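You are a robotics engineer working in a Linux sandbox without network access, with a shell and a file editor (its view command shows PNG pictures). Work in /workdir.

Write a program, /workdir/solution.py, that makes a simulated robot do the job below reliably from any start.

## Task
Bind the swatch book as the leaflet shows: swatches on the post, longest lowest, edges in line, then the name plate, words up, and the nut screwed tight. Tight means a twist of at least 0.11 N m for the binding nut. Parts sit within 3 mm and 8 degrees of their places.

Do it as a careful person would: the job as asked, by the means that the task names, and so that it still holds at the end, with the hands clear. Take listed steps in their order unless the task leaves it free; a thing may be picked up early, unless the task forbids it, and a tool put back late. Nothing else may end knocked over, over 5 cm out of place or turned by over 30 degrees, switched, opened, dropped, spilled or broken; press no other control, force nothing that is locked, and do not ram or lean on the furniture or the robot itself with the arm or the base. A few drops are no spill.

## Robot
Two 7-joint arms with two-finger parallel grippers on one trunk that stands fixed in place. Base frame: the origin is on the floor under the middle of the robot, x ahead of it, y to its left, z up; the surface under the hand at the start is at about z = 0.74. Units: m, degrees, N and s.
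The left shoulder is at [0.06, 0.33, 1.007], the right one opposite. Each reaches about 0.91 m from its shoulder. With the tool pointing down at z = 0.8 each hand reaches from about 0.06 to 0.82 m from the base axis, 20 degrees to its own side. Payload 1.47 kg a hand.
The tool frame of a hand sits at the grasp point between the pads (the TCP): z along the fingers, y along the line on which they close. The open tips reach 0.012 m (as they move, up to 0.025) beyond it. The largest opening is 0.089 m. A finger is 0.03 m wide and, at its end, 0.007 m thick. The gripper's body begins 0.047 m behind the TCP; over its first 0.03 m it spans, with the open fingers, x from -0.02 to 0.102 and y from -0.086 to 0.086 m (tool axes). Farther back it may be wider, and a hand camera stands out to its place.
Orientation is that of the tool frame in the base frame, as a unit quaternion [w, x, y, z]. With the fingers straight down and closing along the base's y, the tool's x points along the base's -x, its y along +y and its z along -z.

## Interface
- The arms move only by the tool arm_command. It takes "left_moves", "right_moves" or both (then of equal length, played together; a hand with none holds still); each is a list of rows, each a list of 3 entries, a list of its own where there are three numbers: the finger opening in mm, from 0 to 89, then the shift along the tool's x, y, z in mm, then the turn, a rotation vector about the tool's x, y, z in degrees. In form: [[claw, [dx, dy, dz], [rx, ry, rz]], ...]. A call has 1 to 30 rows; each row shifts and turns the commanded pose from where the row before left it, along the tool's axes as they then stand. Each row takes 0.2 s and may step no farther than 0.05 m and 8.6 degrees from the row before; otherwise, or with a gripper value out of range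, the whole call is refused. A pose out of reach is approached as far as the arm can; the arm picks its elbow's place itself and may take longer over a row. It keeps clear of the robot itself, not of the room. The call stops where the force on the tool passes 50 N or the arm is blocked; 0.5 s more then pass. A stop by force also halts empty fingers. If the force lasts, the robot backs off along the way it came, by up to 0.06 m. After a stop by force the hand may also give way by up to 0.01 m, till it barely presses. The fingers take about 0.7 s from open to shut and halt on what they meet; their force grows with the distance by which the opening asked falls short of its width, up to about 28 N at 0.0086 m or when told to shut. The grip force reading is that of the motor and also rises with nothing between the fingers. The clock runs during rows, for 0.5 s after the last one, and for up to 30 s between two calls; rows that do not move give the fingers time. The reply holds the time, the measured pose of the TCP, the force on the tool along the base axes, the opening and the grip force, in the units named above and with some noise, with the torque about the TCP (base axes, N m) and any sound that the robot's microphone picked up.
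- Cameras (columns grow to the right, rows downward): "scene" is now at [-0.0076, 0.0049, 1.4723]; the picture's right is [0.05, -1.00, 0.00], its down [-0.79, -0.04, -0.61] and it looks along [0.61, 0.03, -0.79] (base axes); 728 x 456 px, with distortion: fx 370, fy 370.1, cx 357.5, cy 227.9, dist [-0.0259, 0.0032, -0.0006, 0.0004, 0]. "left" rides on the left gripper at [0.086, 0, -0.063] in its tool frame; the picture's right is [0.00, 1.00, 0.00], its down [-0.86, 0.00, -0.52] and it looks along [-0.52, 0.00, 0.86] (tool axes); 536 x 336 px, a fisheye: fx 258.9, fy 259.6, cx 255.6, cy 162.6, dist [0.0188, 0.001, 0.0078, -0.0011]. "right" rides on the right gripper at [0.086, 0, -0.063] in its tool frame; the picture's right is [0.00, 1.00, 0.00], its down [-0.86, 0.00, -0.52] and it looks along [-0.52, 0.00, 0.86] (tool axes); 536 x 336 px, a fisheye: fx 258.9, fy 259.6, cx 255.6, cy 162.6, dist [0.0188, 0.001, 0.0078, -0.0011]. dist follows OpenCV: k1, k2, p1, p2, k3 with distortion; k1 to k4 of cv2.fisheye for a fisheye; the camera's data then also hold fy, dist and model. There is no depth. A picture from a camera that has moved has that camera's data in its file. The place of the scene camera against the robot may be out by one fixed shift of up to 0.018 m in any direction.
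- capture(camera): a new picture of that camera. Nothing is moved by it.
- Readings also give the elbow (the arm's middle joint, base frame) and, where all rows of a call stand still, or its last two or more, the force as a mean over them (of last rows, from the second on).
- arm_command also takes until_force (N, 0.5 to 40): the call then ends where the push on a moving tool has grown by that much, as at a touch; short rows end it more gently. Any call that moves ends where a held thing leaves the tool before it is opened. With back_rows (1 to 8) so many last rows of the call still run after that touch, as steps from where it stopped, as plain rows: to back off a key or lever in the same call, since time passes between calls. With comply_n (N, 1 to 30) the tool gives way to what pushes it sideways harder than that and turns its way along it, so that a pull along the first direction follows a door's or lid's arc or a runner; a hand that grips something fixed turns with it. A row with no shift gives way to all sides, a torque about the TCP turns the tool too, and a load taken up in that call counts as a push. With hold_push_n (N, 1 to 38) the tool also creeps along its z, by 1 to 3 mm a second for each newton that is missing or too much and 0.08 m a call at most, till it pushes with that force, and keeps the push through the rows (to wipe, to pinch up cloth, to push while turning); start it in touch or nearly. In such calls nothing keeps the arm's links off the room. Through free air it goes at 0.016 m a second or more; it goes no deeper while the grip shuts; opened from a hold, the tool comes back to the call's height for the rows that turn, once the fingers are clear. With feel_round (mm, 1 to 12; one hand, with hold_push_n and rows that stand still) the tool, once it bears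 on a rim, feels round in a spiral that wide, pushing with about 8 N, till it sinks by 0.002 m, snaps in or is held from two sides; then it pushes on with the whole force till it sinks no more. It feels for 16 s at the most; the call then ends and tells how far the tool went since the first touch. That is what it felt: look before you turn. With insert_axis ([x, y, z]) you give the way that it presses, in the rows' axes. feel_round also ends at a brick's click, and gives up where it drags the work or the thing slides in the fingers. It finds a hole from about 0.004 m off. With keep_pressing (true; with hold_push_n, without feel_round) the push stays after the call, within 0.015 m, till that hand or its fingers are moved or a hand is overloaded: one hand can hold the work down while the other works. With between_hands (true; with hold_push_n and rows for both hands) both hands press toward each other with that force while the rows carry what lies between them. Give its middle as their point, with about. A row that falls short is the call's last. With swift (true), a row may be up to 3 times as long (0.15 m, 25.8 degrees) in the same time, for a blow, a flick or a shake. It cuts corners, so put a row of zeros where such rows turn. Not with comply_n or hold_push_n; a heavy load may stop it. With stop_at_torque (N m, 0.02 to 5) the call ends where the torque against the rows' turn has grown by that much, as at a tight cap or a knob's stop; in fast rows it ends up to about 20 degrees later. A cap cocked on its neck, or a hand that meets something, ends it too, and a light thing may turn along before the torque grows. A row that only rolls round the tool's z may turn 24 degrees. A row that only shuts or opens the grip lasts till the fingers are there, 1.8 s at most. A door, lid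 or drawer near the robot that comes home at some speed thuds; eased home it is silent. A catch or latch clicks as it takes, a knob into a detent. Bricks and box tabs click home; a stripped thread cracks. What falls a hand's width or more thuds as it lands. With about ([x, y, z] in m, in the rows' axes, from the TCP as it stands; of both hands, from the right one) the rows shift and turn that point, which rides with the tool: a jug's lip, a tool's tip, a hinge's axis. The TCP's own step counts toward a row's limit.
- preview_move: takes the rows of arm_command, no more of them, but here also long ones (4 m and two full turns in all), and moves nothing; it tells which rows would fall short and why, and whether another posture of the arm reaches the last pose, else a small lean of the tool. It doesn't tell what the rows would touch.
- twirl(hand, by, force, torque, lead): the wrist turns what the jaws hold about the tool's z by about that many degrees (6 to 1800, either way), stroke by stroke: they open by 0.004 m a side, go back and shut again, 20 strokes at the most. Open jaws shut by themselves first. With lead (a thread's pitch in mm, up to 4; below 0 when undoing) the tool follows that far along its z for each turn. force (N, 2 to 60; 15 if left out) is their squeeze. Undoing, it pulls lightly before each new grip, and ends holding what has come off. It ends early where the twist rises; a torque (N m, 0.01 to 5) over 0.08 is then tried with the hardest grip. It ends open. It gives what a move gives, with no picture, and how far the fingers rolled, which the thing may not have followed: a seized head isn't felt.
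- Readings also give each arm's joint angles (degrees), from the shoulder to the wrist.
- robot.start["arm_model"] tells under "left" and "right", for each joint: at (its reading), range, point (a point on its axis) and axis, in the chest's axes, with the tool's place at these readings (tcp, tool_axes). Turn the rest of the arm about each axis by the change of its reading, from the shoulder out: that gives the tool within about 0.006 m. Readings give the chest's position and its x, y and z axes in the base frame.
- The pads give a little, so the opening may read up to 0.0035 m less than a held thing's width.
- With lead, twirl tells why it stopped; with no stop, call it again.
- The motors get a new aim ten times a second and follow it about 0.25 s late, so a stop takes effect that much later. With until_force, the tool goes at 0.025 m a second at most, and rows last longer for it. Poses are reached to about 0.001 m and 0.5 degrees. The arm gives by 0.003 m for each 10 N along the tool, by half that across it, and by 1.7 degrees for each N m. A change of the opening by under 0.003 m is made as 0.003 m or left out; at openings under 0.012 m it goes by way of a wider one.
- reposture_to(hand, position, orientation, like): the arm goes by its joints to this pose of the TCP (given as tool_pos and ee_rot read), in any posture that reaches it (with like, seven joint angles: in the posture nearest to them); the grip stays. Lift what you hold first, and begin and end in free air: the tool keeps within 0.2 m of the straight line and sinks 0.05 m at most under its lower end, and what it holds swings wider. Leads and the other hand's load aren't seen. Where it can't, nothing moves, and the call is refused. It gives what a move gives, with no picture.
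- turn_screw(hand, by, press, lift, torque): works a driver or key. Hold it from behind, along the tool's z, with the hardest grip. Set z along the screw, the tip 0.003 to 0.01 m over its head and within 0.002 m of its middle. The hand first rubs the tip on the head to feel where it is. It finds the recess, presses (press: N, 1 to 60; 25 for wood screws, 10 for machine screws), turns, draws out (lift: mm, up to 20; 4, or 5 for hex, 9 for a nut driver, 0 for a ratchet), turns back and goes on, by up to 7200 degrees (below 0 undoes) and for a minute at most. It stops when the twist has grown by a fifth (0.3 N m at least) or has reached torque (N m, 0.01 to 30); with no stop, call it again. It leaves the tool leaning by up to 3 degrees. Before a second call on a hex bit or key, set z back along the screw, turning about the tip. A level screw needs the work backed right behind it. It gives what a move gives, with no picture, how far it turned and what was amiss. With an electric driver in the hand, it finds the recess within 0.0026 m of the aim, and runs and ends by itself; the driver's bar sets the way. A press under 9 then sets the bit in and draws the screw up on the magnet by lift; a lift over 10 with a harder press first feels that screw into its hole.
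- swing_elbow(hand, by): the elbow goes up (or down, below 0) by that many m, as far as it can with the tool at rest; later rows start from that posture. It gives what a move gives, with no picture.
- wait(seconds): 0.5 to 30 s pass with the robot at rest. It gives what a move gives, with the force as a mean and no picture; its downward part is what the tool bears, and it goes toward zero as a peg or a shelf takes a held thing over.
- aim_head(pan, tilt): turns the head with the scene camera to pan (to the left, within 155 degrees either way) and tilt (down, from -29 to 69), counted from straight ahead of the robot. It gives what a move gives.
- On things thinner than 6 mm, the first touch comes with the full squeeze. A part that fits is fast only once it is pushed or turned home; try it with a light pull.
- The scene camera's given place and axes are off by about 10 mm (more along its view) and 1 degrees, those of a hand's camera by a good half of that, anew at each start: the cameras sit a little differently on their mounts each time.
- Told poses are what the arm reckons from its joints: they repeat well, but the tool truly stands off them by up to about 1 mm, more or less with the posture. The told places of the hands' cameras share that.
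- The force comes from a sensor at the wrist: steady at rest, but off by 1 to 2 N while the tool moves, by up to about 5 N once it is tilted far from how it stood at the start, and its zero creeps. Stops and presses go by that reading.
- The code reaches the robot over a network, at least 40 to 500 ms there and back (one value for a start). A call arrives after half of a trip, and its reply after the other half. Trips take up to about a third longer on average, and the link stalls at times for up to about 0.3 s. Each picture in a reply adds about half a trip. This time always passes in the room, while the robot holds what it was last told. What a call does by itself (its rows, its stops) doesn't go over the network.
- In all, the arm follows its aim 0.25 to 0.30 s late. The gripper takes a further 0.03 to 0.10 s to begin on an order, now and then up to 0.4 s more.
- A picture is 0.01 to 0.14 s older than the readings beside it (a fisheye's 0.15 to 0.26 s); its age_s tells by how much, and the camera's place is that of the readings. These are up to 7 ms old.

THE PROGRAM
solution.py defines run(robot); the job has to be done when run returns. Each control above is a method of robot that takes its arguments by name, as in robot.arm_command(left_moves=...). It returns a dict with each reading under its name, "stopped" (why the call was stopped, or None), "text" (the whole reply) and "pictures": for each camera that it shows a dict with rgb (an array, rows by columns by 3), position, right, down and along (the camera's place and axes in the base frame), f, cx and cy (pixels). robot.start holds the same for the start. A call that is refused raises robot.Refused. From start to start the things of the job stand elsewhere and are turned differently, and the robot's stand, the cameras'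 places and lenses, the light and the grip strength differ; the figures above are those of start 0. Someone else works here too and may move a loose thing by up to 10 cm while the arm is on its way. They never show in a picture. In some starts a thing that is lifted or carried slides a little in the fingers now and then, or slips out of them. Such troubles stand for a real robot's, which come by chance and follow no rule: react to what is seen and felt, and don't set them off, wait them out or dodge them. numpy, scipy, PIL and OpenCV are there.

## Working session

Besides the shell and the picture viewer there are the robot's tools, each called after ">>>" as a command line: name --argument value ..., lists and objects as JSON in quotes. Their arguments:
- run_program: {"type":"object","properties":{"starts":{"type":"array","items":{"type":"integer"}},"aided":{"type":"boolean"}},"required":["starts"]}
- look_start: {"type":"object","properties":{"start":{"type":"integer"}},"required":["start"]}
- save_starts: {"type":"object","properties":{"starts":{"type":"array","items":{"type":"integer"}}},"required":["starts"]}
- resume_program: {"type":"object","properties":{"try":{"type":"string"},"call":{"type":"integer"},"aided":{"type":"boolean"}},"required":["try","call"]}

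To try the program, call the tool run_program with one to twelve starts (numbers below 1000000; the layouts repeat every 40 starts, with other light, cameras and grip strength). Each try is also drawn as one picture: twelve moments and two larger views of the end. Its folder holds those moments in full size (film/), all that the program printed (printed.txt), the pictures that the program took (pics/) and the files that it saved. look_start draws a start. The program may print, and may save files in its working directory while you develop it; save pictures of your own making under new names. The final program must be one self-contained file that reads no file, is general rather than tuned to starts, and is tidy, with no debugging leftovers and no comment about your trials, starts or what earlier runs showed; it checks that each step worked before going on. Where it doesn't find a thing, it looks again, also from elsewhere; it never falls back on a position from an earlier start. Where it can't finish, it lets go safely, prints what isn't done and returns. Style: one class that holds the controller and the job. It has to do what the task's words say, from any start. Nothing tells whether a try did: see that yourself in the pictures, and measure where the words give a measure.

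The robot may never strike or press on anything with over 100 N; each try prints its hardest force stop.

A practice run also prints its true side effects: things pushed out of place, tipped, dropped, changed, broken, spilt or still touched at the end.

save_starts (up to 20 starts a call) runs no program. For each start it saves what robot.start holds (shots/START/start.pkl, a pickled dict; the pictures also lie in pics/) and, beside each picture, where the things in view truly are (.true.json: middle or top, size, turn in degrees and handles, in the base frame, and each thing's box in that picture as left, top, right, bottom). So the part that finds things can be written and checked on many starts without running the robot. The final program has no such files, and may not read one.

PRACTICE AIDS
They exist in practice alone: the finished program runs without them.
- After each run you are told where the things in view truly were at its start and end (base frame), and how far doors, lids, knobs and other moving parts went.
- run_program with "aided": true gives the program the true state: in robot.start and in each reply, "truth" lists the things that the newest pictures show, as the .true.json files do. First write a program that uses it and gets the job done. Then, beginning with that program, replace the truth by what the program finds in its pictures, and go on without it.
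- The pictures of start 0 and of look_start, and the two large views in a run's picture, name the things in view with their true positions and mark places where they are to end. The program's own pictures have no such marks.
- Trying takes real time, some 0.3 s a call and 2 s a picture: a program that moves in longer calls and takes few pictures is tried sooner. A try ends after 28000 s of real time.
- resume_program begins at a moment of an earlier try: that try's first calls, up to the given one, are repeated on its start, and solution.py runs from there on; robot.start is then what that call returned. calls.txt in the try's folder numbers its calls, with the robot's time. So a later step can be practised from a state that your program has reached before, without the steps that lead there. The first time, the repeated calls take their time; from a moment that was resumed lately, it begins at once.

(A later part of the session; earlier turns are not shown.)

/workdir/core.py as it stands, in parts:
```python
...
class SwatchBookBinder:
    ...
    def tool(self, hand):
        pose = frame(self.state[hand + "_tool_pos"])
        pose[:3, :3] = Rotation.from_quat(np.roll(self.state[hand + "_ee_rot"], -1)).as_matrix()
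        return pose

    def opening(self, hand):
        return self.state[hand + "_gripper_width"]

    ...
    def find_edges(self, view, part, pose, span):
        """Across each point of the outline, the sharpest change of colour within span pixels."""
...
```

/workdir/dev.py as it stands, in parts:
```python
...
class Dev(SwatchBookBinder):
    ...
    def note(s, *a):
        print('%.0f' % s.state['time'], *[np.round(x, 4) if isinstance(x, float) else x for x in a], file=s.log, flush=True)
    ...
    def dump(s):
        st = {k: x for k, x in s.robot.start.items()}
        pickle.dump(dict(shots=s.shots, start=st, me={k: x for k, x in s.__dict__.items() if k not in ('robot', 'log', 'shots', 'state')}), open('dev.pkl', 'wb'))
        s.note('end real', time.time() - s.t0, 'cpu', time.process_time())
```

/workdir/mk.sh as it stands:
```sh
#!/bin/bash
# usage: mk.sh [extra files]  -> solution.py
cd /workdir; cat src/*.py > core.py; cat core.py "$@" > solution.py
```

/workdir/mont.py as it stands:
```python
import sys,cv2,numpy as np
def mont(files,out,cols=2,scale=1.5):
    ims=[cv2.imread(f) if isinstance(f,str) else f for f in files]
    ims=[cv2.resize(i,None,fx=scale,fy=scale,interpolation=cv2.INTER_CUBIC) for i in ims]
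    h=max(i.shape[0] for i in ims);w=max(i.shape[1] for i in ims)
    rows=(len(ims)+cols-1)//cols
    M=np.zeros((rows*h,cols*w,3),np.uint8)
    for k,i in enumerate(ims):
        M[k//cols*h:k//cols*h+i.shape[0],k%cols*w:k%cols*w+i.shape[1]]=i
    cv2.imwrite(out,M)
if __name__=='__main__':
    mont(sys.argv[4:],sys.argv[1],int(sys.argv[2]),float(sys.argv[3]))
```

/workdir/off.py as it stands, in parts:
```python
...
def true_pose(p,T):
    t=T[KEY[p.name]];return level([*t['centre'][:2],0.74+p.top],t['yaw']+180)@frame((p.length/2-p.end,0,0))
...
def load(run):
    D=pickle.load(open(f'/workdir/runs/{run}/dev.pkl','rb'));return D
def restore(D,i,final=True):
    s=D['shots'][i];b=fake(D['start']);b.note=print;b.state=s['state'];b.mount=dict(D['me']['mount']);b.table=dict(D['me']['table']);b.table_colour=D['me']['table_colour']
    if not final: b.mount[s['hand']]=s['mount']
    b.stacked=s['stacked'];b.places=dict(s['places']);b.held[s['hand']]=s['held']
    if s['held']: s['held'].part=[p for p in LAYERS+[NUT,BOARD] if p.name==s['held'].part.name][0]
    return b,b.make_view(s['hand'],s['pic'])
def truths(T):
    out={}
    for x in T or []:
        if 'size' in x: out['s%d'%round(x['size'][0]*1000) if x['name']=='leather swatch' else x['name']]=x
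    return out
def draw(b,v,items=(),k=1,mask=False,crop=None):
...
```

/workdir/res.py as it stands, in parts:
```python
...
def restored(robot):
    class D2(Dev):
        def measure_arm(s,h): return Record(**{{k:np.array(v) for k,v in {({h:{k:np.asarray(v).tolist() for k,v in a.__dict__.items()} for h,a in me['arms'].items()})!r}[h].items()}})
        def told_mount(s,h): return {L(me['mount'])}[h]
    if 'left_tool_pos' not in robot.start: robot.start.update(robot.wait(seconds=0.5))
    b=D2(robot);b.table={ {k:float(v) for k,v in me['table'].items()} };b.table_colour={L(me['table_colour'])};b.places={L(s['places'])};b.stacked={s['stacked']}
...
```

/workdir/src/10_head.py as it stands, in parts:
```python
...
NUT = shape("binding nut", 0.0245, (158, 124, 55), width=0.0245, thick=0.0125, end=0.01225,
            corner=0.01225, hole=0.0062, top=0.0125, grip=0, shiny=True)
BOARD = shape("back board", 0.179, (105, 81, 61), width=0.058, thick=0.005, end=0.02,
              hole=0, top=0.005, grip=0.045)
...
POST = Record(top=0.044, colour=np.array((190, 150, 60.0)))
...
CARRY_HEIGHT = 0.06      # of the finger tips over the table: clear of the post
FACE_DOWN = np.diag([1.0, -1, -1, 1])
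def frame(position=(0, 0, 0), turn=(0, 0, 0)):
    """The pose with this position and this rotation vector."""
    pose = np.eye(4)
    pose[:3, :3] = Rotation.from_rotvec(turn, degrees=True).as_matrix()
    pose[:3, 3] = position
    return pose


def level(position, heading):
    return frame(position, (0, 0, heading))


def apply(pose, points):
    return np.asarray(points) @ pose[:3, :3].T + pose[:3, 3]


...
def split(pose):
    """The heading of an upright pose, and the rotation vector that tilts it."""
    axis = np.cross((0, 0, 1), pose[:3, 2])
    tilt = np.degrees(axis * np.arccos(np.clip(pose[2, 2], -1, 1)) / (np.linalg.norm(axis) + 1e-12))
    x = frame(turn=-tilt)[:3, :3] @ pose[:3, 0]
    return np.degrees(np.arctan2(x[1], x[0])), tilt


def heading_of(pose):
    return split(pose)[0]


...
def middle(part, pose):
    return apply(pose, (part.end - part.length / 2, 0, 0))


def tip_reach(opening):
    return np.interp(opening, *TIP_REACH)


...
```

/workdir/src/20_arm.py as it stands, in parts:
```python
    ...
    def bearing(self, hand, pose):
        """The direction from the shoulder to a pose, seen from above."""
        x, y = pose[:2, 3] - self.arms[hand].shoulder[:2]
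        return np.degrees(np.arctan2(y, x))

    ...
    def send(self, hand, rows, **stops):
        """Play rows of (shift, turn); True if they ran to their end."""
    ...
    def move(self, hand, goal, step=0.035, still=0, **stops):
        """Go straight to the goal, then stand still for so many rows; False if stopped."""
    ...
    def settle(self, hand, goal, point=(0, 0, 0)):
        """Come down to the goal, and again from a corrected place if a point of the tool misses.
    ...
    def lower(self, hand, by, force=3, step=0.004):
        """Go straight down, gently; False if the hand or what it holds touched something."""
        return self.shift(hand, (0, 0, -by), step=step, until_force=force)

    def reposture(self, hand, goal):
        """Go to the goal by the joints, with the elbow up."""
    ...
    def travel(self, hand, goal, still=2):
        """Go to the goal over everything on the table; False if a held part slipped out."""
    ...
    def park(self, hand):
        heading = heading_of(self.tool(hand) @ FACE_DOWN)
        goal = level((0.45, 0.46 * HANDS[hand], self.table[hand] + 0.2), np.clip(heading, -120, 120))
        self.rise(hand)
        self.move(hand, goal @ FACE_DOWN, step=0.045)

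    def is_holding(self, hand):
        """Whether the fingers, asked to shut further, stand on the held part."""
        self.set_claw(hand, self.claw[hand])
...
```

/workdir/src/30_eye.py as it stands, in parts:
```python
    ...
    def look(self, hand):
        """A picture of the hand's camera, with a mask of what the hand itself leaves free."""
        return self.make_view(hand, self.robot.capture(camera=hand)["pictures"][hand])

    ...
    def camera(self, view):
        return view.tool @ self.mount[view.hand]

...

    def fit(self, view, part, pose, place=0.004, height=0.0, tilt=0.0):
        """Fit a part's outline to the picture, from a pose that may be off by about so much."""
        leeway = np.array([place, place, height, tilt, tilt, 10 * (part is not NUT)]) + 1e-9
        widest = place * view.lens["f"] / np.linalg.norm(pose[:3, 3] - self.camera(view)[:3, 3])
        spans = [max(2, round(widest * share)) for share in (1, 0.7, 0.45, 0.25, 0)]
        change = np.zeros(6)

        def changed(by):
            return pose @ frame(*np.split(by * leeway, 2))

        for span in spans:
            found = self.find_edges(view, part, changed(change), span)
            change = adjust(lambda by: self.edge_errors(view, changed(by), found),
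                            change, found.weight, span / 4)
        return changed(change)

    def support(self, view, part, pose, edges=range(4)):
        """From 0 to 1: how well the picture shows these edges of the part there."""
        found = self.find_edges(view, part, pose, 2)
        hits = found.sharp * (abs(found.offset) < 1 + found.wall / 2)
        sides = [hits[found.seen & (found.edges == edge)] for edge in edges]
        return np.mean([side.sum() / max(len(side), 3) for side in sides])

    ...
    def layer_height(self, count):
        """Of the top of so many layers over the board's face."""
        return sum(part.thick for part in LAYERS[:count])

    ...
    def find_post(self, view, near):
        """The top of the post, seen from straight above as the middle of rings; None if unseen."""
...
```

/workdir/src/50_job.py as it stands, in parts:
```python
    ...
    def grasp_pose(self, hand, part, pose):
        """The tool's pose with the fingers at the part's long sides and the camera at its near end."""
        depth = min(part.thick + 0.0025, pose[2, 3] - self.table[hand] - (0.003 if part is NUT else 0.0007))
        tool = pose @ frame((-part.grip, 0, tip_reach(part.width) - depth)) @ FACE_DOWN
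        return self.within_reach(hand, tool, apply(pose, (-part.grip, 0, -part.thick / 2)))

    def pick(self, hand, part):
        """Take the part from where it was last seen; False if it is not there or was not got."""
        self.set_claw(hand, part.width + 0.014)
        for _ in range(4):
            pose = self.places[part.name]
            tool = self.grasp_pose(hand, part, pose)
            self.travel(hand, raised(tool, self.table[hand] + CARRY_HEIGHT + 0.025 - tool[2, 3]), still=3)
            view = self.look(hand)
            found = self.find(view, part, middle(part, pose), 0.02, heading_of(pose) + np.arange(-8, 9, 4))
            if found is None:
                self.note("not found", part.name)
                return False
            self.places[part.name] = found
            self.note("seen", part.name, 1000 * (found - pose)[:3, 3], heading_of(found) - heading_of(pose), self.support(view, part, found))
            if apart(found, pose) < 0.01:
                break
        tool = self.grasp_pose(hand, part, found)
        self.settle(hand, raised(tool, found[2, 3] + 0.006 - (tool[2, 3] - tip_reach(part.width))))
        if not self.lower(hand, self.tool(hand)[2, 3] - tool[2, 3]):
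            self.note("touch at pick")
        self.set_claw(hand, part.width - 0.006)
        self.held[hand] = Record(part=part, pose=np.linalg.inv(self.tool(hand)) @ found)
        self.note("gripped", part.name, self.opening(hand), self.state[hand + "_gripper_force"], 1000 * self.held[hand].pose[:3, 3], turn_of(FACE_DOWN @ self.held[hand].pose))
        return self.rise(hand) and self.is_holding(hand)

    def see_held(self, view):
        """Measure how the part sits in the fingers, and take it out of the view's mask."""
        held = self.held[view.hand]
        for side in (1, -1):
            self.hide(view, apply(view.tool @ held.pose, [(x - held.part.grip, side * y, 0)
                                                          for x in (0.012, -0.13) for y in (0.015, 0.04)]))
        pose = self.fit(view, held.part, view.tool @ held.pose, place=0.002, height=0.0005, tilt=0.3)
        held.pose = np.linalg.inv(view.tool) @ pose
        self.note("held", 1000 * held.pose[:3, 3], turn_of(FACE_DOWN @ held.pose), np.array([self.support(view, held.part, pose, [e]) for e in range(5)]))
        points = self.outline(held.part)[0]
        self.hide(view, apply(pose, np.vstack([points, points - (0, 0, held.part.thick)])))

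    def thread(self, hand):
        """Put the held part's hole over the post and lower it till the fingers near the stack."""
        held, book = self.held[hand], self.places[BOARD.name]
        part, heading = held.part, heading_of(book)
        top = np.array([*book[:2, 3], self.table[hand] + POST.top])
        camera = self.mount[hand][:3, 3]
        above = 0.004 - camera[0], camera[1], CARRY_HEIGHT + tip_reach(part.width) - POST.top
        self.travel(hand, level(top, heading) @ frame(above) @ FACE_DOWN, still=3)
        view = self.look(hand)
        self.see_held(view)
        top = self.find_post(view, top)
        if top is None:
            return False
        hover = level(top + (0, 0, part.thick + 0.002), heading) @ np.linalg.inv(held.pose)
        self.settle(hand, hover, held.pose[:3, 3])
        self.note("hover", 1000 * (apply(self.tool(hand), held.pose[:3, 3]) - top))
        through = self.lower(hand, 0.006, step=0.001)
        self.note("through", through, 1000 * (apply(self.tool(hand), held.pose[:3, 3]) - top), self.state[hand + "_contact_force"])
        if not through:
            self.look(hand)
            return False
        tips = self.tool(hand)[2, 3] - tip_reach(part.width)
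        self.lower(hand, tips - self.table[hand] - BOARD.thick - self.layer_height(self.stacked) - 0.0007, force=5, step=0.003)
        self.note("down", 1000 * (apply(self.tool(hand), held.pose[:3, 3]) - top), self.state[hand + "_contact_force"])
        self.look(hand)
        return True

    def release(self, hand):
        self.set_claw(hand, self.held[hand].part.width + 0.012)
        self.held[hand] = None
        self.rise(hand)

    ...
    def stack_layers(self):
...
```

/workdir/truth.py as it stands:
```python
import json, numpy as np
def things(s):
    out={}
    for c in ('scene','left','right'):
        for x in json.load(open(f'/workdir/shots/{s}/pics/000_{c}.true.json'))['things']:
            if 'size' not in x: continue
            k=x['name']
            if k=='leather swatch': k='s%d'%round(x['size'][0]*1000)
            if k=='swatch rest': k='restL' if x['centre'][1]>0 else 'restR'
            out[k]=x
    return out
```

```bash
cd /workdir; export OMP_NUM_THREADS=1 OPENBLAS_NUM_THREADS=1; cat runs/012*/dev.txt | cut -c1-170; python3 - <<'E'
from off import *
D=load('011_start0');S=D['shots'];T=things(0)
for i in range(13,48,4):
    b,v=restore(D,i);p=S[i+1]['held'].part;q=S[i+1]['places'][p.name];print(p.name,v.hand,'%.2f'%heading_of(q),(middle(p,q)-middle(p,true_pose(p,T)))*1000)
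for i in (22,26,38,42):
    b,v=restore(D,i);h=b.held[v.hand];pose=v.tool@FACE_DOWN@level((FACE_DOWN@h.pose)[:3,3],0);f=b.find_edges(v,h.part,pose,2)
    for e in (0,2):m=(f.edges==e)&f.seen;print(v.hand,e,f.offset[m].round(1))
    for e in (1,3):m=(f.edges==e)&f.seen;print(v.hand,e,f.offset[m].round(1),(f.points[m,0]*1000).round())
E
```

```text
393 start [586.02 -40.43 775.09] [0.0, -0.7, 0.3] [0.1, -0.02, 0.0]
394 lower True [585.72 -40.73 772.49] [0.0, -0.6, 0.2] [0.09, 0.02, 0.0]
394 look 0 right _run_code/<module>/run j [ 168  -61 -118   88  -57   68  150]
394 end real 4.252 cpu 0.44
black swatch right 85.59 [0.49 0.46 0.76]
brown swatch left 90.12 [0.17 0.65 0.04]
red swatch right 85.73 [0.87 0.33 0.27]
blue swatch left 90.31 [ 0.26  0.25 -0.69]
green swatch left 90.14 [ 0.    0.12 -0.36]
orange swatch right 85.66 [0.22 0.84 0.47]
tan swatch left 90.20 [-0.04 -0.35 -0.2 ]
white swatch right 85.76 [0.64 0.85 0.75]
name plate left 83.91 [ 0.04  0.47 -0.44]
right 0 [ 0.4 -1.3 -0.5 -1.1 -0.4 -0.8 -0.5 -0.3 -0.5 -0.5 -0.3  0.8 -0.1 -0.6  1.   0.6 -0.4]
right 2 []
right 1 [ 0.3 -0.  -0.3  0.   0.1 -0.1  0.6  0.4  0.4  0.3  0.6  0.8  0.5  0.4  0.6  0.4  0.7  0.9  0.6  0.5  0.8  1.   0.8  1.   1.   0.4  0.5  1.1] [  12.    9.    6.    4.    1.   -1.  -54.  -57.  -59.  -62.  -64.  -67.  -69.  -72.  -74.  -77.  -80.  -82.  -85.  -87.  -90.  -92.  -95.  -97. -100. -102. -105. -108.]
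right 3 [ 0.4  0.3  0.3 -0.1 -0.2 -1.6 -2.   0.1 -0.   0.1  0.1  0.1  0.2  0.2 -0.3  0.3  0.1 -0.2 -0.5  0.1  0.2  0.1  0.1 -0.1  0.1  0.8] [-108. -105. -102. -100.  -97.  -95.  -92.  -90.  -87.  -85.  -82.  -80.  -77.  -74.  -72.  -69.  -67.  -64.  -62.  -59.   -1.    1.    4.    6.    9.   12.]
left 0 [-0.8 -0.7 -0.8 -0.9 -0.4 -0.4 -0.4 -0.4 -0.5 -0.5 -0.5  0.1  0.2  0.2  0.3  0.8 -0.4]
left 2 []
left 1 [ 0.5  0.   0.  -0.2 -0.   0.1  0.1 -0.1  0.1  0.3  0.2  0.3  0.2 -0.1  0.1  0.3 -0.1  0.   0.1 -0.2 -0.2] [ 12.   9.   6.   4.   1. -57. -59. -62. -64. -67. -69. -72. -74. -77. -79. -82. -84. -87. -89. -92. -95.]
left 3 [ 0.2 -0.1 -0.1 -0.1 -0.1 -0.1 -0.1  0.  -0.3 -0.2 -0.3 -0.5 -0.3 -0.3  0.3  0.4  0.4  0.4  0.9] [-95. -92. -89. -87. -84. -82. -79. -77. -74. -72. -69. -67. -64. -62.   1.   4.   6.   9.  12.]
left 0 [-0.7 -0.6 -0.6 -0.6 -0.3  0.1  0.1  0.  -0.3 -0.3 -0.3 -0.4 -0.3 -0.3 -0.3  0.3  0.1]
left 2 [-0.1 -0.7 -0.6 -0.5 -0.4 -0.4 -0.4  1.6 -0.1  0.1  0.3  0.3  0.2  0.1  0.2  0.1  0.5]
left 1 [ 0.3 -0.4 -0.2 -0.4 -0.4  0. ] [ 12.   9.   6.   4.   1. -56.]
left 3 [0.4 0.3 0.2 0.2 0.1 0.4] [-56.   1.   4.   6.   9.  12.]
right 0 [-0.2 -0.2 -0.2 -0.2 -0.3 -0.3 -0.3 -0.2 -0.2 -0.2 -0.3 -0.3 -0.4 -0.3 -0.3  0.1  0.2]
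right 2 [0.1 0.1 0.2 0.2 0.2 0.3 0.3 0.3 0.4 0.4 0.4 0.3 0.3 0.5 0.3 0.4 0.8]
right 1 [ 0.6 -0.2 -0.   0.  -0.1 -0.1] [12.  9.  6.  4.  1. -1.]
right 3 [ 0.3  0.  -0.6 -0.  -0.8  0.5] [-1.  1.  4.  6.  9. 12.]
```

```bash
cd /workdir; grep " look " runs/011_start0/dev.txt | tail -n +13 | grep -v "inspect" | awk '{print $1,$4,$5}{$1=$2=$3=$4=$5="";print}' | paste - - | sed 's#run/stack_layers/##' | awk 'NR%3!=0'
```

```text
119 right pick	     j [ 8 29 13 103 -9 49 -60]
143 right thread	     j [ 47 43 -17 82 14 58 116]
169 left pick	     j [ 14 11 -6 129 2 40 97]
184 left thread	     j [ 8 36 25 94 -18 53 -49]
211 right pick	     j [ 63 6 -36 137 6 38 -63]
227 right thread	     j [ 68 54 -51 79 43 68 102]
263 left pick	     j [ 6 38 1 87 -1 55 98]
289 left thread	     j [ -1 40 38 94 -28 56 -43]
321 left pick	     j [ -6 0 18 144 0 36 102]
337 left thread	     j [ -4 42 41 93 -32 58 -42]
363 right pick	     j [ 155 -58 -119 82 -51 71 -45]
382 right thread	     j [ 175 -61 -117 79 -55 73 151]
410 left pick	     j [-14 27 26 109 -16 48 111]
430 left thread	     j [-13 50 56 92 -45 63 -34]
458 right pick	     j [127 -75 -88 119 -75 84 -21]
474 right thread	     j [ 173 -66 -110 78 -62 77 153]
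499 left pick	     j [-100 -23 126 123 27 46 94]
516 left thread	     j [-128 -38 151 94 21 54 -73]
```

```bash
cd /workdir; python3 - <<'E'
p='/workdir/src/30_eye.py';s=open(p).read()
s=s.replace("place=0.004, height=0.0, tilt=0.0):","place=0.004, height=0.0, tilt=0.0, turn=10.0):").replace("10 * (part is not NUT)","turn * (part is not NUT)")
open(p,'w').write(s)
p='/workdir/src/20_arm.py';s=open(p).read()
s=s.replace('''        self.move(hand, goal @ FACE_DOWN, step=0.045)
''','''        self.move(hand, goal @ FACE_DOWN, step=0.045)
        if abs(self.state[hand + "_joint angles"][2]) > 30 and not self.held[hand]:
            self.reposture(hand, goal @ FACE_DOWN)
''')
open(p,'w').write(s)
p='/workdir/src/50_job.py';s=open(p).read()
s=s.replace("part.thick + 0.0025, pose","part.thick + 0.0015, pose")
s=s.replace("place=0.002, height=0.0005, tilt=0.3)","place=0.002, height=0.0005, tilt=0.3, turn=0)")
s=s.replace('''        self.held[hand] = Record(part=part, pose=np.linalg.inv(self.tool(hand)) @ found)
''','''        pose = FACE_DOWN @ np.linalg.inv(self.tool(hand)) @ found
        self.held[hand] = Record(part=part, pose=FACE_DOWN @ frame(pose[:3, 3], split(pose)[1]))
''')
s=s.replace('''            self.places[part.name] = found
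            self.note("seen"''','''            if part is NUT:
                found = level(found[:3, 3], heading_of(pose))
            self.places[part.name] = found
            self.note("seen"''')
a=s.index("        tips = self.tool(hand)[2, 3] - tip_reach(part.width)");b=s.index('        self.note("down"')
s=s[:a]+'''        floor = self.table[hand] + BOARD.thick + self.layer_height(self.stacked) + tip_reach(part.width) + 0.0007
        for _ in range(5):
            left = self.tool(hand)[2, 3] - floor
            if left < 0.001 or self.lower(hand, left, step=0.003):
                break
            self.wiggle(hand)
'''+s[b:]
s=s.replace('''    def release(self''','''    def wiggle(self, hand):
        """Press lightly and circle, to free a part that has caught on the post."""
        angles = np.radians(np.arange(0, 361, 45))
        path = [(0, 0, 0)] + [(0.0007 * np.cos(a), 0.0007 * np.sin(a), 0.0005) for a in angles] + [(0, 0, 0.0005)]
        self.send(hand, [(step, np.zeros(3)) for step in np.diff(path, axis=0)])

    def release(self''')
open(p,'w').write(s)
E
cat > r3.py <<'E'
def run(robot):
    b = restored(robot)
    try:
        b.stack_layers()
        hand='right'
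        n=b.places[NUT.name];b.places[NUT.name]=level(n[:3,3],b.bearing(hand,n))
        b.pick(hand,NUT)
        book=b.places[BOARD.name];heading=b.bearing(hand,book)
        top = np.array([*book[:2, 3], b.table[hand] + POST.top]);camera = b.mount[hand][:3, 3]
        above = 0.004 - camera[0], camera[1], CARRY_HEIGHT + tip_reach(NUT.width) - POST.top
        b.travel(hand, level(top, heading) @ frame(above) @ FACE_DOWN, still=3)
        view=b.look(hand);held=b.held[hand]
        pose=b.fit(view,NUT,view.tool@held.pose,place=0.002,height=0.0003);held.pose=np.linalg.inv(view.tool)@pose
        b.note('nut',held.pose[:3,3]*1000,np.array([b.support(view,NUT,pose,[e]) for e in range(5)]))
        top=b.find_post(view,top)
        hover = level(top + (0, 0, NUT.thick + 0.002), heading) @ np.linalg.inv(held.pose)
        b.settle(hand, hover, held.pose[:3, 3])
        b.note("hover", 1000 * (apply(b.tool(hand), held.pose[:3, 3]) - top))
        t=b.lower(hand,0.012,step=0.001)
        b.note("seat",t, 1000 * (apply(b.tool(hand), held.pose[:3, 3]) - top))
        b.look(hand)
    finally:
        b.dump()
E
python3 res.py 011_start0 44 r3.py; python3 -c "
import pickle;d=pickle.load(open('shots/0/start.pkl','rb'));print(d['arm_model']['left']['range'])"
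```

```text
call 241 hand right stack_layers/inspect/look_at stacked 8
[[-175.0, 175.0], [-116.0, 118.0], [-175.0, 175.0], [-3.0, 181.0], [-175.0, 175.0], [-95.0, 178.0], [-175.0, 175.0]]
```

>>> resume_program --try "011_start0" --call 241 --aided true

```text
start 0: the program ran to its end; ended at 583 s after 49 calls; force stops 0; side effects: sw nut is still touched; picture: runs/013_start0/film.png
truly, at the start (base frame, m): back board middle [0.586, 0.029, 0.762], turned 91.0 degrees; leather swatch middle [0.592, -0.173, 0.758], turned -94.0 degrees; leather swatch middle [0.521, 0.235, 0.758], turned -90.0 degrees; leather swatch middle [0.436, -0.161, 0.758], turned -94.0 degrees; leather swatch middle [0.677, 0.235, 0.758], turned -90.0 degrees; leather swatch middle [0.443, 0.234, 0.758], turned -90.0 degrees; leather swatch middle [0.67, -0.179, 0.758], turned -94.0 degrees; leather swatch middle [0.599, 0.235, 0.758], turned -90.0 degrees; leather swatch middle [0.514, -0.167, 0.758], turned -94.0 degrees; name plate middle [0.483, 0.108, 0.758], turned -96.0 degrees; binding nut middle [0.457, -0.002, 0.746], turned 173.0 degrees; swatch rest middle [0.56, 0.235, 0.748], turned -90.0 degrees; plate block middle [0.483, 0.108, 0.748], turned -96.0 degrees; swatch rest middle [0.553, -0.17, 0.748], turned -94.0 degrees; brown mailer left inner wall middle [0.59, -0.391, 0.741], turned to 0.0 degrees (shut 90.0, open 0.0); brown mailer left wall top middle [0.59, -0.425, 0.741], turned to 0.0 degrees (shut 90.0, open 0.0)
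truly, at the end (base frame, m): back board middle [0.586, 0.027, 0.762], turned 91.0 degrees; leather swatch middle [0.586, 0.018, 0.746], turned 92.0 degrees; leather swatch middle [0.587, 0.012, 0.749], turned 91.0 degrees; leather swatch middle [0.587, 0.006, 0.752], turned 91.0 degrees; leather swatch middle [0.587, -0.002, 0.755], turned 92.0 degrees; leather swatch middle [0.586, -0.008, 0.758], turned 92.0 degrees; leather swatch middle [0.587, -0.015, 0.761], turned 92.0 degrees; leather swatch middle [0.587, -0.021, 0.764], turned 90.0 degrees; leather swatch middle [0.587, -0.027, 0.767], turned 92.0 degrees; name plate middle [0.587, -0.034, 0.77], turned 91.0 degrees; binding nut middle [0.589, -0.042, 0.79], turned 162.0 degrees; swatch rest middle [0.553, -0.17, 0.748], turned -94.0 degrees; plate block middle [0.483, 0.108, 0.748], turned -96.0 degrees; leaflet middle [0.877, -0.052, 0.873], turned -90.0 degrees; swatch rest middle [0.56, 0.235, 0.748], turned -90.0 degrees; pronged buckle middle [0.61, 0.62, 0.762], turned -2.0 degrees
truly, parts that move: brown mailer left inner wall turns from 90 (shut) to 0 (open) degrees: 0 at the start, 0 to 0 on the way, 0 at the end; brown mailer left wall top turns from 90 (shut) to 0 (open) degrees: 0 at the start, 0 to 0 on the way, 0 at the end; brown mailer left front ear turns from 90 (shut) to 0 (open) degrees: -0 at the start, -0 to -0 on the way, -0 at the end; brown mailer front wall turns from 90 (shut) to 0 (open) degrees: 0 at the start, 0 to 0 on the way, 0 at the end; brown mailer left outer wall turns from 90 (shut) to 0 (open) degrees: -0 at the start, -0 to -0 on the way, -0 at the end
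```

```bash
cd /workdir; export OMP_NUM_THREADS=1 OPENBLAS_NUM_THREADS=1; cat runs/013*/dev.txt | cut -c1-170; python3 - <<'E'
from off import *
D=load('013_start0');S=D['shots'];D['start']=pickle.load(open('shots/0/start.pkl','rb'));ims=[]
for k,x in truths(S[-1]['truth']).items():
    if k in('name plate','binding nut','back board'): print(k,x['centre'],x['size'],x['yaw'],x['tilt'],x['foot_top_z'])
n=len(S)
for i in range(n-4,n):
    b,v=restore(D,i);h=b.held[v.hand];ims.append(draw(b,v,[(NUT,v.tool@h.pose if h else S[-1]['places'][NUT.name])],k=3,crop=(150,0,380,260)))
mont(ims,'v/a.png',2,1)
E
```

```text
492 REPOSTURE right [ 0.45 -0.46  0.94] [77.1, -67.0, -69.8, 126.2, -59.7, 91.4, 116.4]
501 look 0 left run/stack_layers/pick j [-99 -23 126 124  26  46  94]
501 seen name plate [ 0.29  1.71 -2.97] -0.0801 1.0
512 gripped name plate 0.0499 16.3 [15.22 -0.14 17.94] [ 0.01 -0.16  0.  ]
521 look 1 left run/stack_layers/thread j [-128  -38  151   94   21   54  -73]
521 held [14.85  0.58 17.65] [-0.   -0.05 -0.  ] [1.   0.67 1.   0.67 1.  ]
521 post [-1.5  0. ] 57.157524 0.8228 [128.38  96.62  41.81]
525 hover [-0.18  0.02  6.18]
527 through True [ 0.02 -0.08 -0.42] [0.0, 0.5, -0.2]
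529 stop left stopped in row 4 (left hand): the force on the tool changed by as much F [0.0, 0.4, -0.2] p [0.5877, -0.0266, 0.7963]
533 down [ -0.28   0.32 -10.32] [-0.3, 0.4, 0.0]
533 look 2 left run/stack_layers/thread j [-124  -48  150   83   27   56  -70]
539 look 3 left stack_layers/inspect/look_at j [-124  -33  145   84   20   69  -70]
539 book [-0.68  0.18  0.5 ] -88.9528 0.8528827 [0.99 0.78 0.51 0.2  0.69 0.69 0.1  0.93 0.96 0.87]
539 layer name plate [-0.39 -0.48 27.2 ] 0.1104 1.0
545 REPOSTURE left [0.45 0.46 0.94] [-136.8, 18.1, 122.2, 131.2, -17.5, 60.1, -93.3]
555 look 4 right <module>/run/pick j [ 13  22  28 117 -14  45  10]
555 seen binding nut [0.57 0.04 0.69] 0.0 1.0
571 gripped binding nut 0.0245 16.9 [-0.51 -0.03 15.93] [0.15 0.07 0.  ]
576 look 5 right _run_code/<module>/run j [  7  23  23 113 -12  46   8]
576 nut [-1.1   0.52 15.86] [1.   0.   0.88 0.   1.  ]
576 post [ 0.15 -0.45] 163.94861 0.5587 [254.75 225.03 117.26]
580 hover [ 0.12  0.1  14.63]
582 stop right stopped in row 4 (right hand): the force on the tool changed by as muc F [-0.4, -1.0, 0.1] p [0.5889, -0.0411, 0.8128]
582 seat False [-0.01 -0.01 12.53]
582 look 6 right _run_code/<module>/run j [ 11  37  22  94 -17  52  10]
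582 end real 91.599 cpu 0.9016
back board [0.586, 0.027, 0.762] [0.179, 0.058, 0.044] 91.0 0 [0.74, 0.784]
name plate [0.587, -0.034, 0.77] [0.049, 0.05, 0.004] 91.0 0 [0.768, 0.772]
binding nut [0.589, -0.042, 0.79] [0.025, 0.025, 0.013] 162.0 0 [0.784, 0.797]
```

View /workdir/v/a.png

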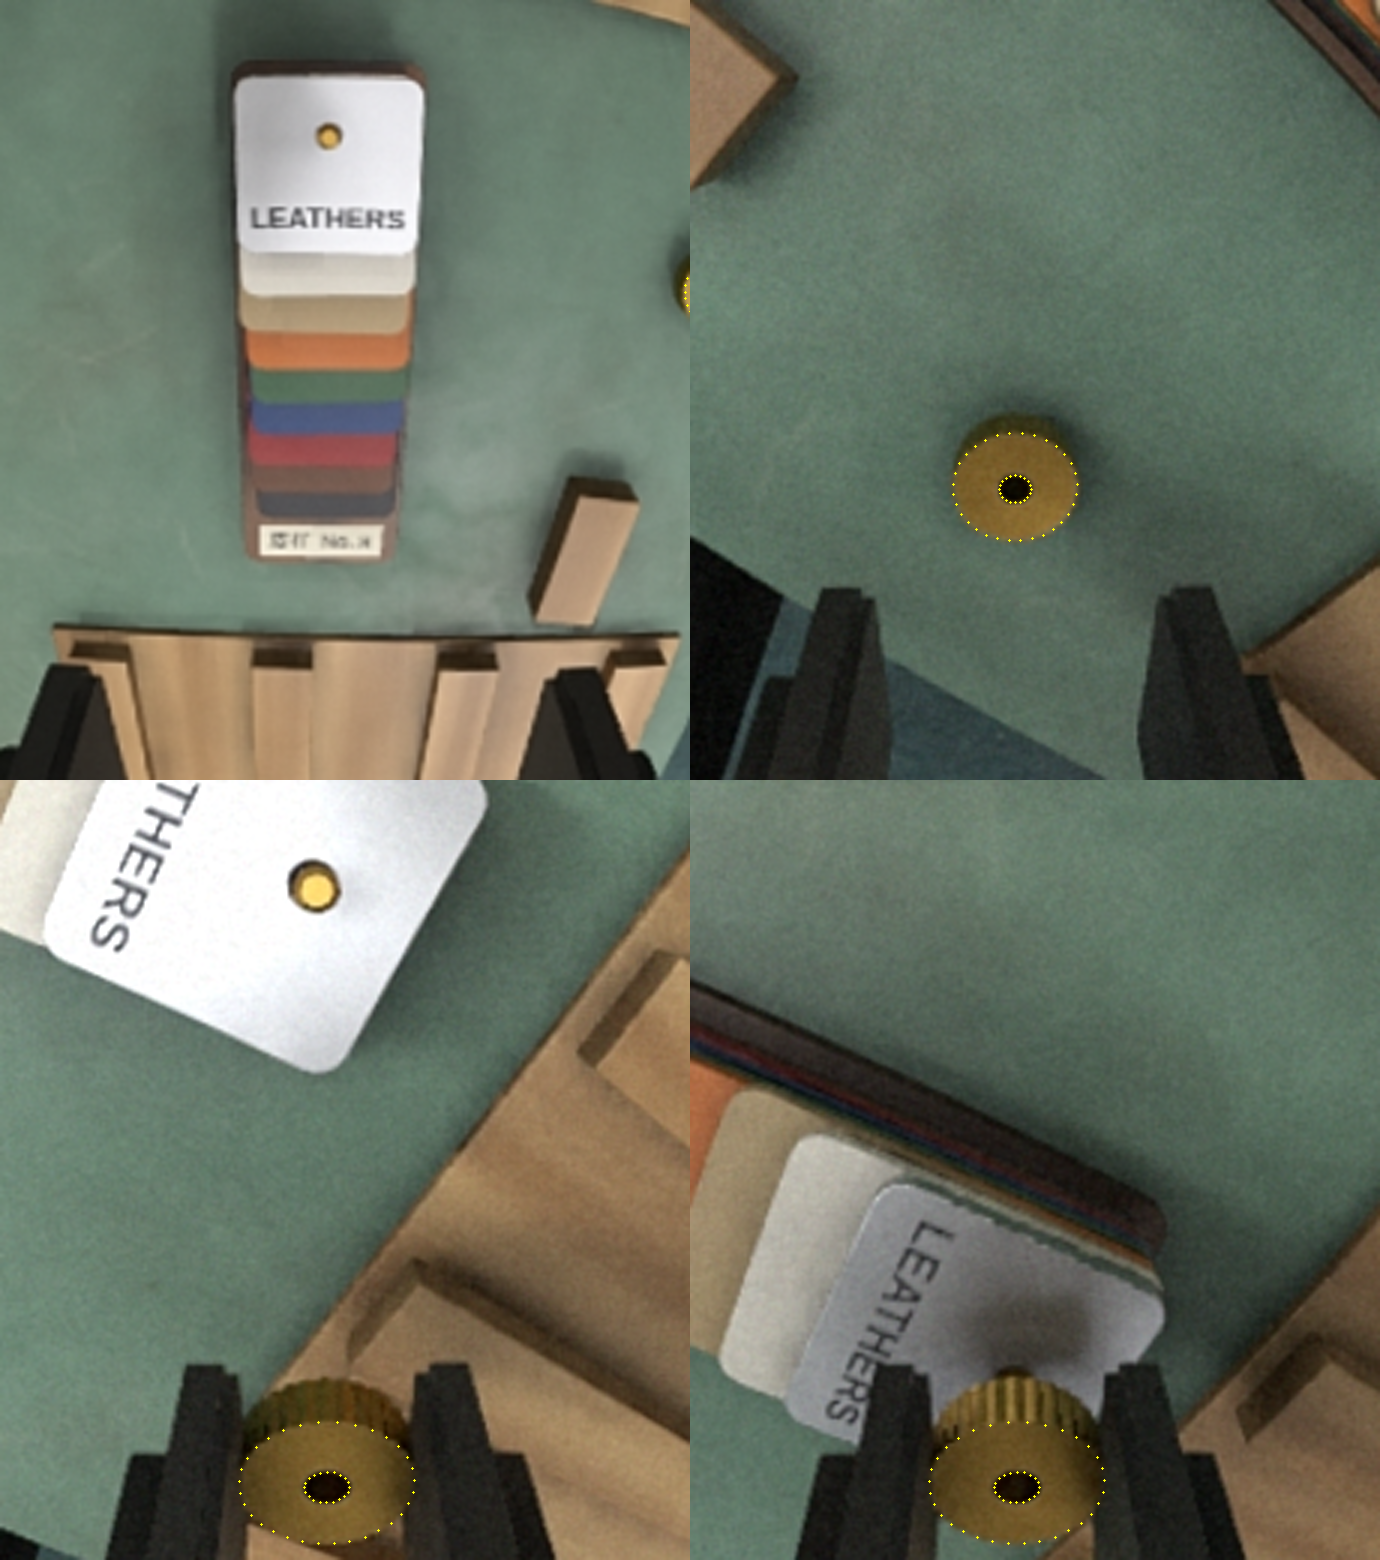

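```bash
cd /workdir; export OMP_NUM_THREADS=1 OPENBLAS_NUM_THREADS=1; python3 - <<'E'
import pickle
D=pickle.load(open('runs/013_start0/dev.pkl','rb'));print(D['me'].keys())
E
cat >> dev.py <<'E'
    def tr(s, hand, t=''):
        T = s.robot.capture(camera=hand).get('truth') or []
        s.note(t, 'tcp', np.round(1000 * s.tool(hand)[:3, 3], 1), 'hd %.0f' % heading_of(s.tool(hand) @ FACE_DOWN), 'F', s.state[hand + '_contact_force'], 'T', s.state[hand + '_torque'], 'w', s.opening(hand),
               [(x['name'][-5:], [round(1000 * c) for c in x['centre']], x['yaw'], x['tilt']) for x in T if x['name'] in ('binding nut', 'back board', 'name plate')])
E
cat > r3.py <<'E'
def run(robot):
    b = restored(robot); hand='right'
    try:
        b.tr(hand,'start')
        b.state=robot.arm_command(right_moves=[[18.5,[0,0,0],[0,0,0]]]*3,hold_push_n=4,feel_round=3); b.note(b.state['text'][:400]); b.tr(hand,'felt')
        b.state=robot.twirl(hand=hand,by=360,lead=1,force=10); b.note(b.state['text'][:600]); b.tr(hand,'twirl')
    finally:
        b.dump()
E
python3 res.py 013_start0 6 r3.py; head -3 runs/013_start0/calls.txt; tail -3 runs/013_start0/calls.txt
```

```text
dict_keys(['truth', 't0', 'arms', 'claw', 'mount', 'table', 'table_colour', 'views', 'places', 'held', 'stacked'])
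call 289 hand right _run_code/<module>/run stacked 9
1 2.9 s reposture_to
2 5.6 s arm_command
3 6.0 s capture
288 580.1 s arm_command
289 581.9 s arm_command
290 582.3 s capture
```

>>> resume_program --try "013_start0" --call 289 --aided true

```text
start 0: the program ran to its end; ended at 605 s after 5 calls; force stops 0; side effects: none; picture: runs/014_start0/film.png
truly, at the start (base frame, m): back board middle [0.586, 0.029, 0.762], turned 91.0 degrees; leather swatch middle [0.592, -0.173, 0.758], turned -94.0 degrees; leather swatch middle [0.521, 0.235, 0.758], turned -90.0 degrees; leather swatch middle [0.436, -0.161, 0.758], turned -94.0 degrees; leather swatch middle [0.677, 0.235, 0.758], turned -90.0 degrees; leather swatch middle [0.443, 0.234, 0.758], turned -90.0 degrees; leather swatch middle [0.67, -0.179, 0.758], turned -94.0 degrees; leather swatch middle [0.599, 0.235, 0.758], turned -90.0 degrees; leather swatch middle [0.514, -0.167, 0.758], turned -94.0 degrees; name plate middle [0.483, 0.108, 0.758], turned -96.0 degrees; binding nut middle [0.457, -0.002, 0.746], turned 173.0 degrees; swatch rest middle [0.56, 0.235, 0.748], turned -90.0 degrees; plate block middle [0.483, 0.108, 0.748], turned -96.0 degrees; swatch rest middle [0.553, -0.17, 0.748], turned -94.0 degrees; brown mailer left inner wall middle [0.59, -0.391, 0.741], turned to 0.0 degrees (shut 90.0, open 0.0); brown mailer left wall top middle [0.59, -0.425, 0.741], turned to 0.0 degrees (shut 90.0, open 0.0)
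truly, at the end (base frame, m): back board middle [0.59, 0.027, 0.762], turned 88.0 degrees; leather swatch middle [0.589, 0.018, 0.746], turned 89.0 degrees; leather swatch middle [0.59, 0.011, 0.749], turned 88.0 degrees; leather swatch middle [0.59, 0.005, 0.752], turned 88.0 degrees; leather swatch middle [0.589, -0.002, 0.755], turned 89.0 degrees; leather swatch middle [0.589, -0.008, 0.758], turned 90.0 degrees; leather swatch middle [0.588, -0.015, 0.761], turned 89.0 degrees; leather swatch middle [0.589, -0.021, 0.764], turned 88.0 degrees; leather swatch middle [0.589, -0.027, 0.767], turned 89.0 degrees; name plate middle [0.588, -0.034, 0.77], turned 88.0 degrees; binding nut middle [0.588, -0.043, 0.784], turned 162.0 degrees; swatch rest middle [0.553, -0.17, 0.748], turned -94.0 degrees; plate block middle [0.483, 0.108, 0.748], turned -96.0 degrees; leaflet middle [0.877, -0.052, 0.873], turned -90.0 degrees; swatch rest middle [0.56, 0.235, 0.748], turned -90.0 degrees; pronged buckle middle [0.61, 0.62, 0.762], turned -2.0 degrees
truly, parts that move: brown mailer left inner wall turns from 90 (shut) to 0 (open) degrees: 0 at the start, 0 to 0 on the way, 0 at the end; brown mailer left wall top turns from 90 (shut) to 0 (open) degrees: 0 at the start, 0 to 0 on the way, 0 at the end; brown mailer left front ear turns from 90 (shut) to 0 (open) degrees: -0 at the start, -0 to -0 on the way, -0 at the end; brown mailer front wall turns from 90 (shut) to 0 (open) degrees: 0 at the start, 0 to 0 on the way, 0 at the end; brown mailer left outer wall turns from 90 (shut) to 0 (open) degrees: -0 at the start, -0 to -0 on the way, -0 at the end
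```

```bash
cd /workdir; cat runs/014*/dev.txt | cut -c1-600
```

```text
580 start tcp [588.9 -40.9 813.1] hd 29 F [-0.2, -0.8, 0.4] T [0.08, 0.02, 0.01] w 0.0245 [('board', [586, 27, 762], 91.0, 0), ('plate', [587, -34, 770], 91.0, 0), ('g nut', [589, -42, 790], 162.0, 0)]
585 time: 584.9
left_tool_pos: [0.4502, 0.4598, 0.9399]
left_ee_rot: [0.002, 0.714, -0.7, 0.0]
left_contact_force: [-0.1, 0.4, -0.1]
left_mean force: [-0.04, 0.39, 0.03]
left_torque: [-0.05, -0.02, 0.0]
left_gripper_width: 0.0617
left_gripper_force: 0.0
left_joint angles: [-11.7, -9.2, -6.4, 131.5, -1.2, 57.9, -106.3]
left_elbow: [0.0631, 0.337, 1.305]
right_tool_pos: [0.5881, -0.0421, 0.808]
right_ee
585 felt tcp [588.1 -42.1 808. ] hd 29 F [-0.5, -1.2, 0.5] T [0.13, 0.0, 0.0] w 0.0245 [('board', [587, 27, 762], 91.0, 0), ('plate', [588, -34, 770], 91.0, 0), ('g nut', [588, -43, 785], 162.0, 0)]
605 time: 604.6
left_tool_pos: [0.4502, 0.4598, 0.9398]
left_ee_rot: [0.002, 0.714, -0.7, 0.0]
left_contact_force: [0.0, 0.5, 0.0]
left_mean force: [-0.05, 0.43, 0.01]
left_torque: [-0.07, 0.01, -0.01]
left_gripper_width: 0.0617
left_gripper_force: 0.1
left_joint angles: [-11.7, -9.2, -6.5, 131.5, -1.2, 57.9, -106.3]
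left_elbow: [0.0631, 0.337, 1.305]
right_tool_pos: [0.5887, -0.042, 0.8065]
right_ee_rot: [-0.001, -0.244, 0.97, 0.001]
right_contact_force: [-0.1, -0.8, 0.1]
right_mean force: [0.01, -0.86, -0.16]
right_torque: [0.12, -0.01, 0.0]
right_gripper_width: 0.0377
right_gripper_force: 0.1
r
605 twirl tcp [588.7 -42.  806.5] hd -152 F [-0.1, -0.8, 0.1] T [0.12, -0.01, 0.0] w 0.0377 [('board', [590, 27, 762], 88.0, 0), ('plate', [588, -34, 770], 88.0, 0), ('g nut', [588, -43, 784], 162.0, 0)]
605 end real 68.0111 cpu 0.4486
```

```bash
cd /workdir; cat >> dev.py <<'E'
    def txt(s):
        s.note('TEXT', [l for l in s.state['text'].split('\n') if not l.startswith(('left_', 'right_', 'time', 'chest', 'head'))], s.state['stopped'], [k for k in s.state if not k.startswith(('left_', 'right_'))])
E
cat > r3.py <<'E'
def run(robot):
    b = restored(robot); hand='right'
    try:
        b.state=robot.arm_command(right_moves=[[18.5,[0,0,0],[0,0,0]]]*3,hold_push_n=4,feel_round=3); b.txt()
        for k in range(4):
            b.state=robot.twirl(hand=hand,by=720,lead=1,force=10); b.txt(); b.tr(hand,'twirl'); b.note(b.state[hand+'_joint angles'])
    finally:
        b.dump()
E
python3 res.py 013_start0 6 r3.py
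```

```text
call 289 hand right _run_code/<module>/run stacked 9
```

>>> resume_program --try "013_start0" --call 289 --aided true

```text
start 0: the program ran to its end; ended at 771 s after 9 calls; force stops 0; side effects: none; picture: runs/015_start0/film.png
truly, at the start (base frame, m): back board middle [0.586, 0.029, 0.762], turned 91.0 degrees; leather swatch middle [0.592, -0.173, 0.758], turned -94.0 degrees; leather swatch middle [0.521, 0.235, 0.758], turned -90.0 degrees; leather swatch middle [0.436, -0.161, 0.758], turned -94.0 degrees; leather swatch middle [0.677, 0.235, 0.758], turned -90.0 degrees; leather swatch middle [0.443, 0.234, 0.758], turned -90.0 degrees; leather swatch middle [0.67, -0.179, 0.758], turned -94.0 degrees; leather swatch middle [0.599, 0.235, 0.758], turned -90.0 degrees; leather swatch middle [0.514, -0.167, 0.758], turned -94.0 degrees; name plate middle [0.483, 0.108, 0.758], turned -96.0 degrees; binding nut middle [0.457, -0.002, 0.746], turned 173.0 degrees; swatch rest middle [0.56, 0.235, 0.748], turned -90.0 degrees; plate block middle [0.483, 0.108, 0.748], turned -96.0 degrees; swatch rest middle [0.553, -0.17, 0.748], turned -94.0 degrees; brown mailer left inner wall middle [0.59, -0.391, 0.741], turned to 0.0 degrees (shut 90.0, open 0.0); brown mailer left wall top middle [0.59, -0.425, 0.741], turned to 0.0 degrees (shut 90.0, open 0.0)
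truly, at the end (base frame, m): back board middle [0.56, 0.023, 0.762], turned 112.0 degrees; leather swatch middle [0.562, 0.014, 0.746], turned 113.0 degrees; leather swatch middle [0.565, 0.009, 0.749], turned 112.0 degrees; leather swatch middle [0.568, 0.003, 0.752], turned 112.0 degrees; leather swatch middle [0.57, -0.004, 0.755], turned 113.0 degrees; leather swatch middle [0.572, -0.01, 0.758], turned 113.0 degrees; leather swatch middle [0.575, -0.016, 0.761], turned 113.0 degrees; leather swatch middle [0.578, -0.022, 0.764], turned 112.0 degrees; leather swatch middle [0.58, -0.028, 0.767], turned 113.0 degrees; name plate middle [0.583, -0.034, 0.771], turned 112.0 degrees; binding nut middle [0.586, -0.042, 0.779], turned 164.0 degrees; plate block middle [0.489, 0.127, 0.748], turned -80.0 degrees; swatch rest middle [0.465, -0.251, 0.748], turned -128.0 degrees; leaflet middle [0.877, -0.052, 0.873], turned -90.0 degrees; swatch rest middle [0.56, 0.236, 0.748], turned -90.0 degrees; pronged buckle middle [0.61, 0.62, 0.762], turned -2.0 degrees
truly, parts that move: brown mailer left inner wall turns from 90 (shut) to 0 (open) degrees: 0 at the start, 0 to 0 on the way, 0 at the end; brown mailer left wall top turns from 90 (shut) to 0 (open) degrees: 0 at the start, 0 to 0 on the way, 0 at the end
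```

```bash
cd /workdir; cat runs/015*/dev.txt | cut -c1-600
```

```text
584 TEXT ["right joints allow a turn about the tool's z of: [200.0, -210.0]", 'the right tool went since the first touch: [-0.0004, -0.0007, -0.0051]', 'stopped in row 3 (right hand): it sank and bears again, or is held from two sides; the commanded pose is now the measured one'] stopped in row 3 (right hand): it sank and bears again, or is held from two sides; the commanded pose is now the measured one ['stopped', 'text', 'time', "right joints allow a turn about the tool's z of", 'the right tool went since the first touch', 'chest position', 'chest axes', 'head pan, tilt', 'stopped in row 3 (
624 TEXT ['fingers rolled: 720.0', 'strokes: 5'] None ['stopped', 'text', 'time', 'chest position', 'chest axes', 'head pan, tilt', 'fingers rolled', 'strokes', 'truth', 'pictures']
624 twirl tcp [586.6 -42.8 805.8] hd -152 F [0.3, -0.7, -0.4] T [0.11, 0.05, 0.0] w 0.0377 [('board', [598, 26, 762], 81.0, 0), ('plate', [588, -35, 770], 81.0, 0), ('g nut', [587, -43, 783], 163.0, 0)]
624 [45.0, 37.4, -20.1, 94.2, 15.8, 51.5, 170.4]
674 TEXT ['fingers rolled: 720.0', 'strokes: 5'] None ['stopped', 'text', 'time', 'chest position', 'chest axes', 'head pan, tilt', 'fingers rolled', 'strokes', 'truth', 'pictures']
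674 twirl tcp [586.8 -42.6 803.7] hd -152 F [0.1, -0.7, 0.0] T [0.11, 0.03, 0.0] w 0.0377 [('board', [613, 21, 762], 67.0, 0), ('plate', [589, -36, 771], 68.0, 0), ('g nut', [586, -44, 781], 163.0, 0)]
674 [47.7, 38.0, -23.2, 94.7, 18.3, 50.9, 169.4]
722 TEXT ['fingers rolled: 720.0', 'strokes: 5'] None ['stopped', 'text', 'time', 'chest position', 'chest axes', 'head pan, tilt', 'fingers rolled', 'strokes', 'truth', 'pictures']
722 twirl tcp [586.7 -41.6 801.5] hd -153 F [0.5, -0.4, 0.0] T [0.06, 0.08, 0.0] w 0.0377 [('board', [621, 18, 762], 60.0, 0), ('plate', [591, -35, 771], 60.0, 0), ('g nut', [586, -43, 779], 163.0, 0)]
722 [49.0, 38.6, -24.6, 94.5, 19.0, 50.9, 169.7]
770 TEXT ['fingers rolled: 720.0', 'strokes: 5'] None ['stopped', 'text', 'time', 'chest position', 'chest axes', 'head pan, tilt', 'fingers rolled', 'strokes', 'truth', 'pictures']
770 twirl tcp [586.4 -41.2 801.3] hd -153 F [0.2, -0.7, -0.1] T [0.1, 0.03, 0.0] w 0.0377 [('board', [560, 23, 762], 112.0, 0), ('plate', [583, -34, 771], 112.0, 0), ('g nut', [586, -42, 779], 164.0, 0)]
770 [48.9, 38.8, -24.7, 94.2, 19.9, 51.4, 169.4]
770 end real 386.3286 cpu 0.6323
```

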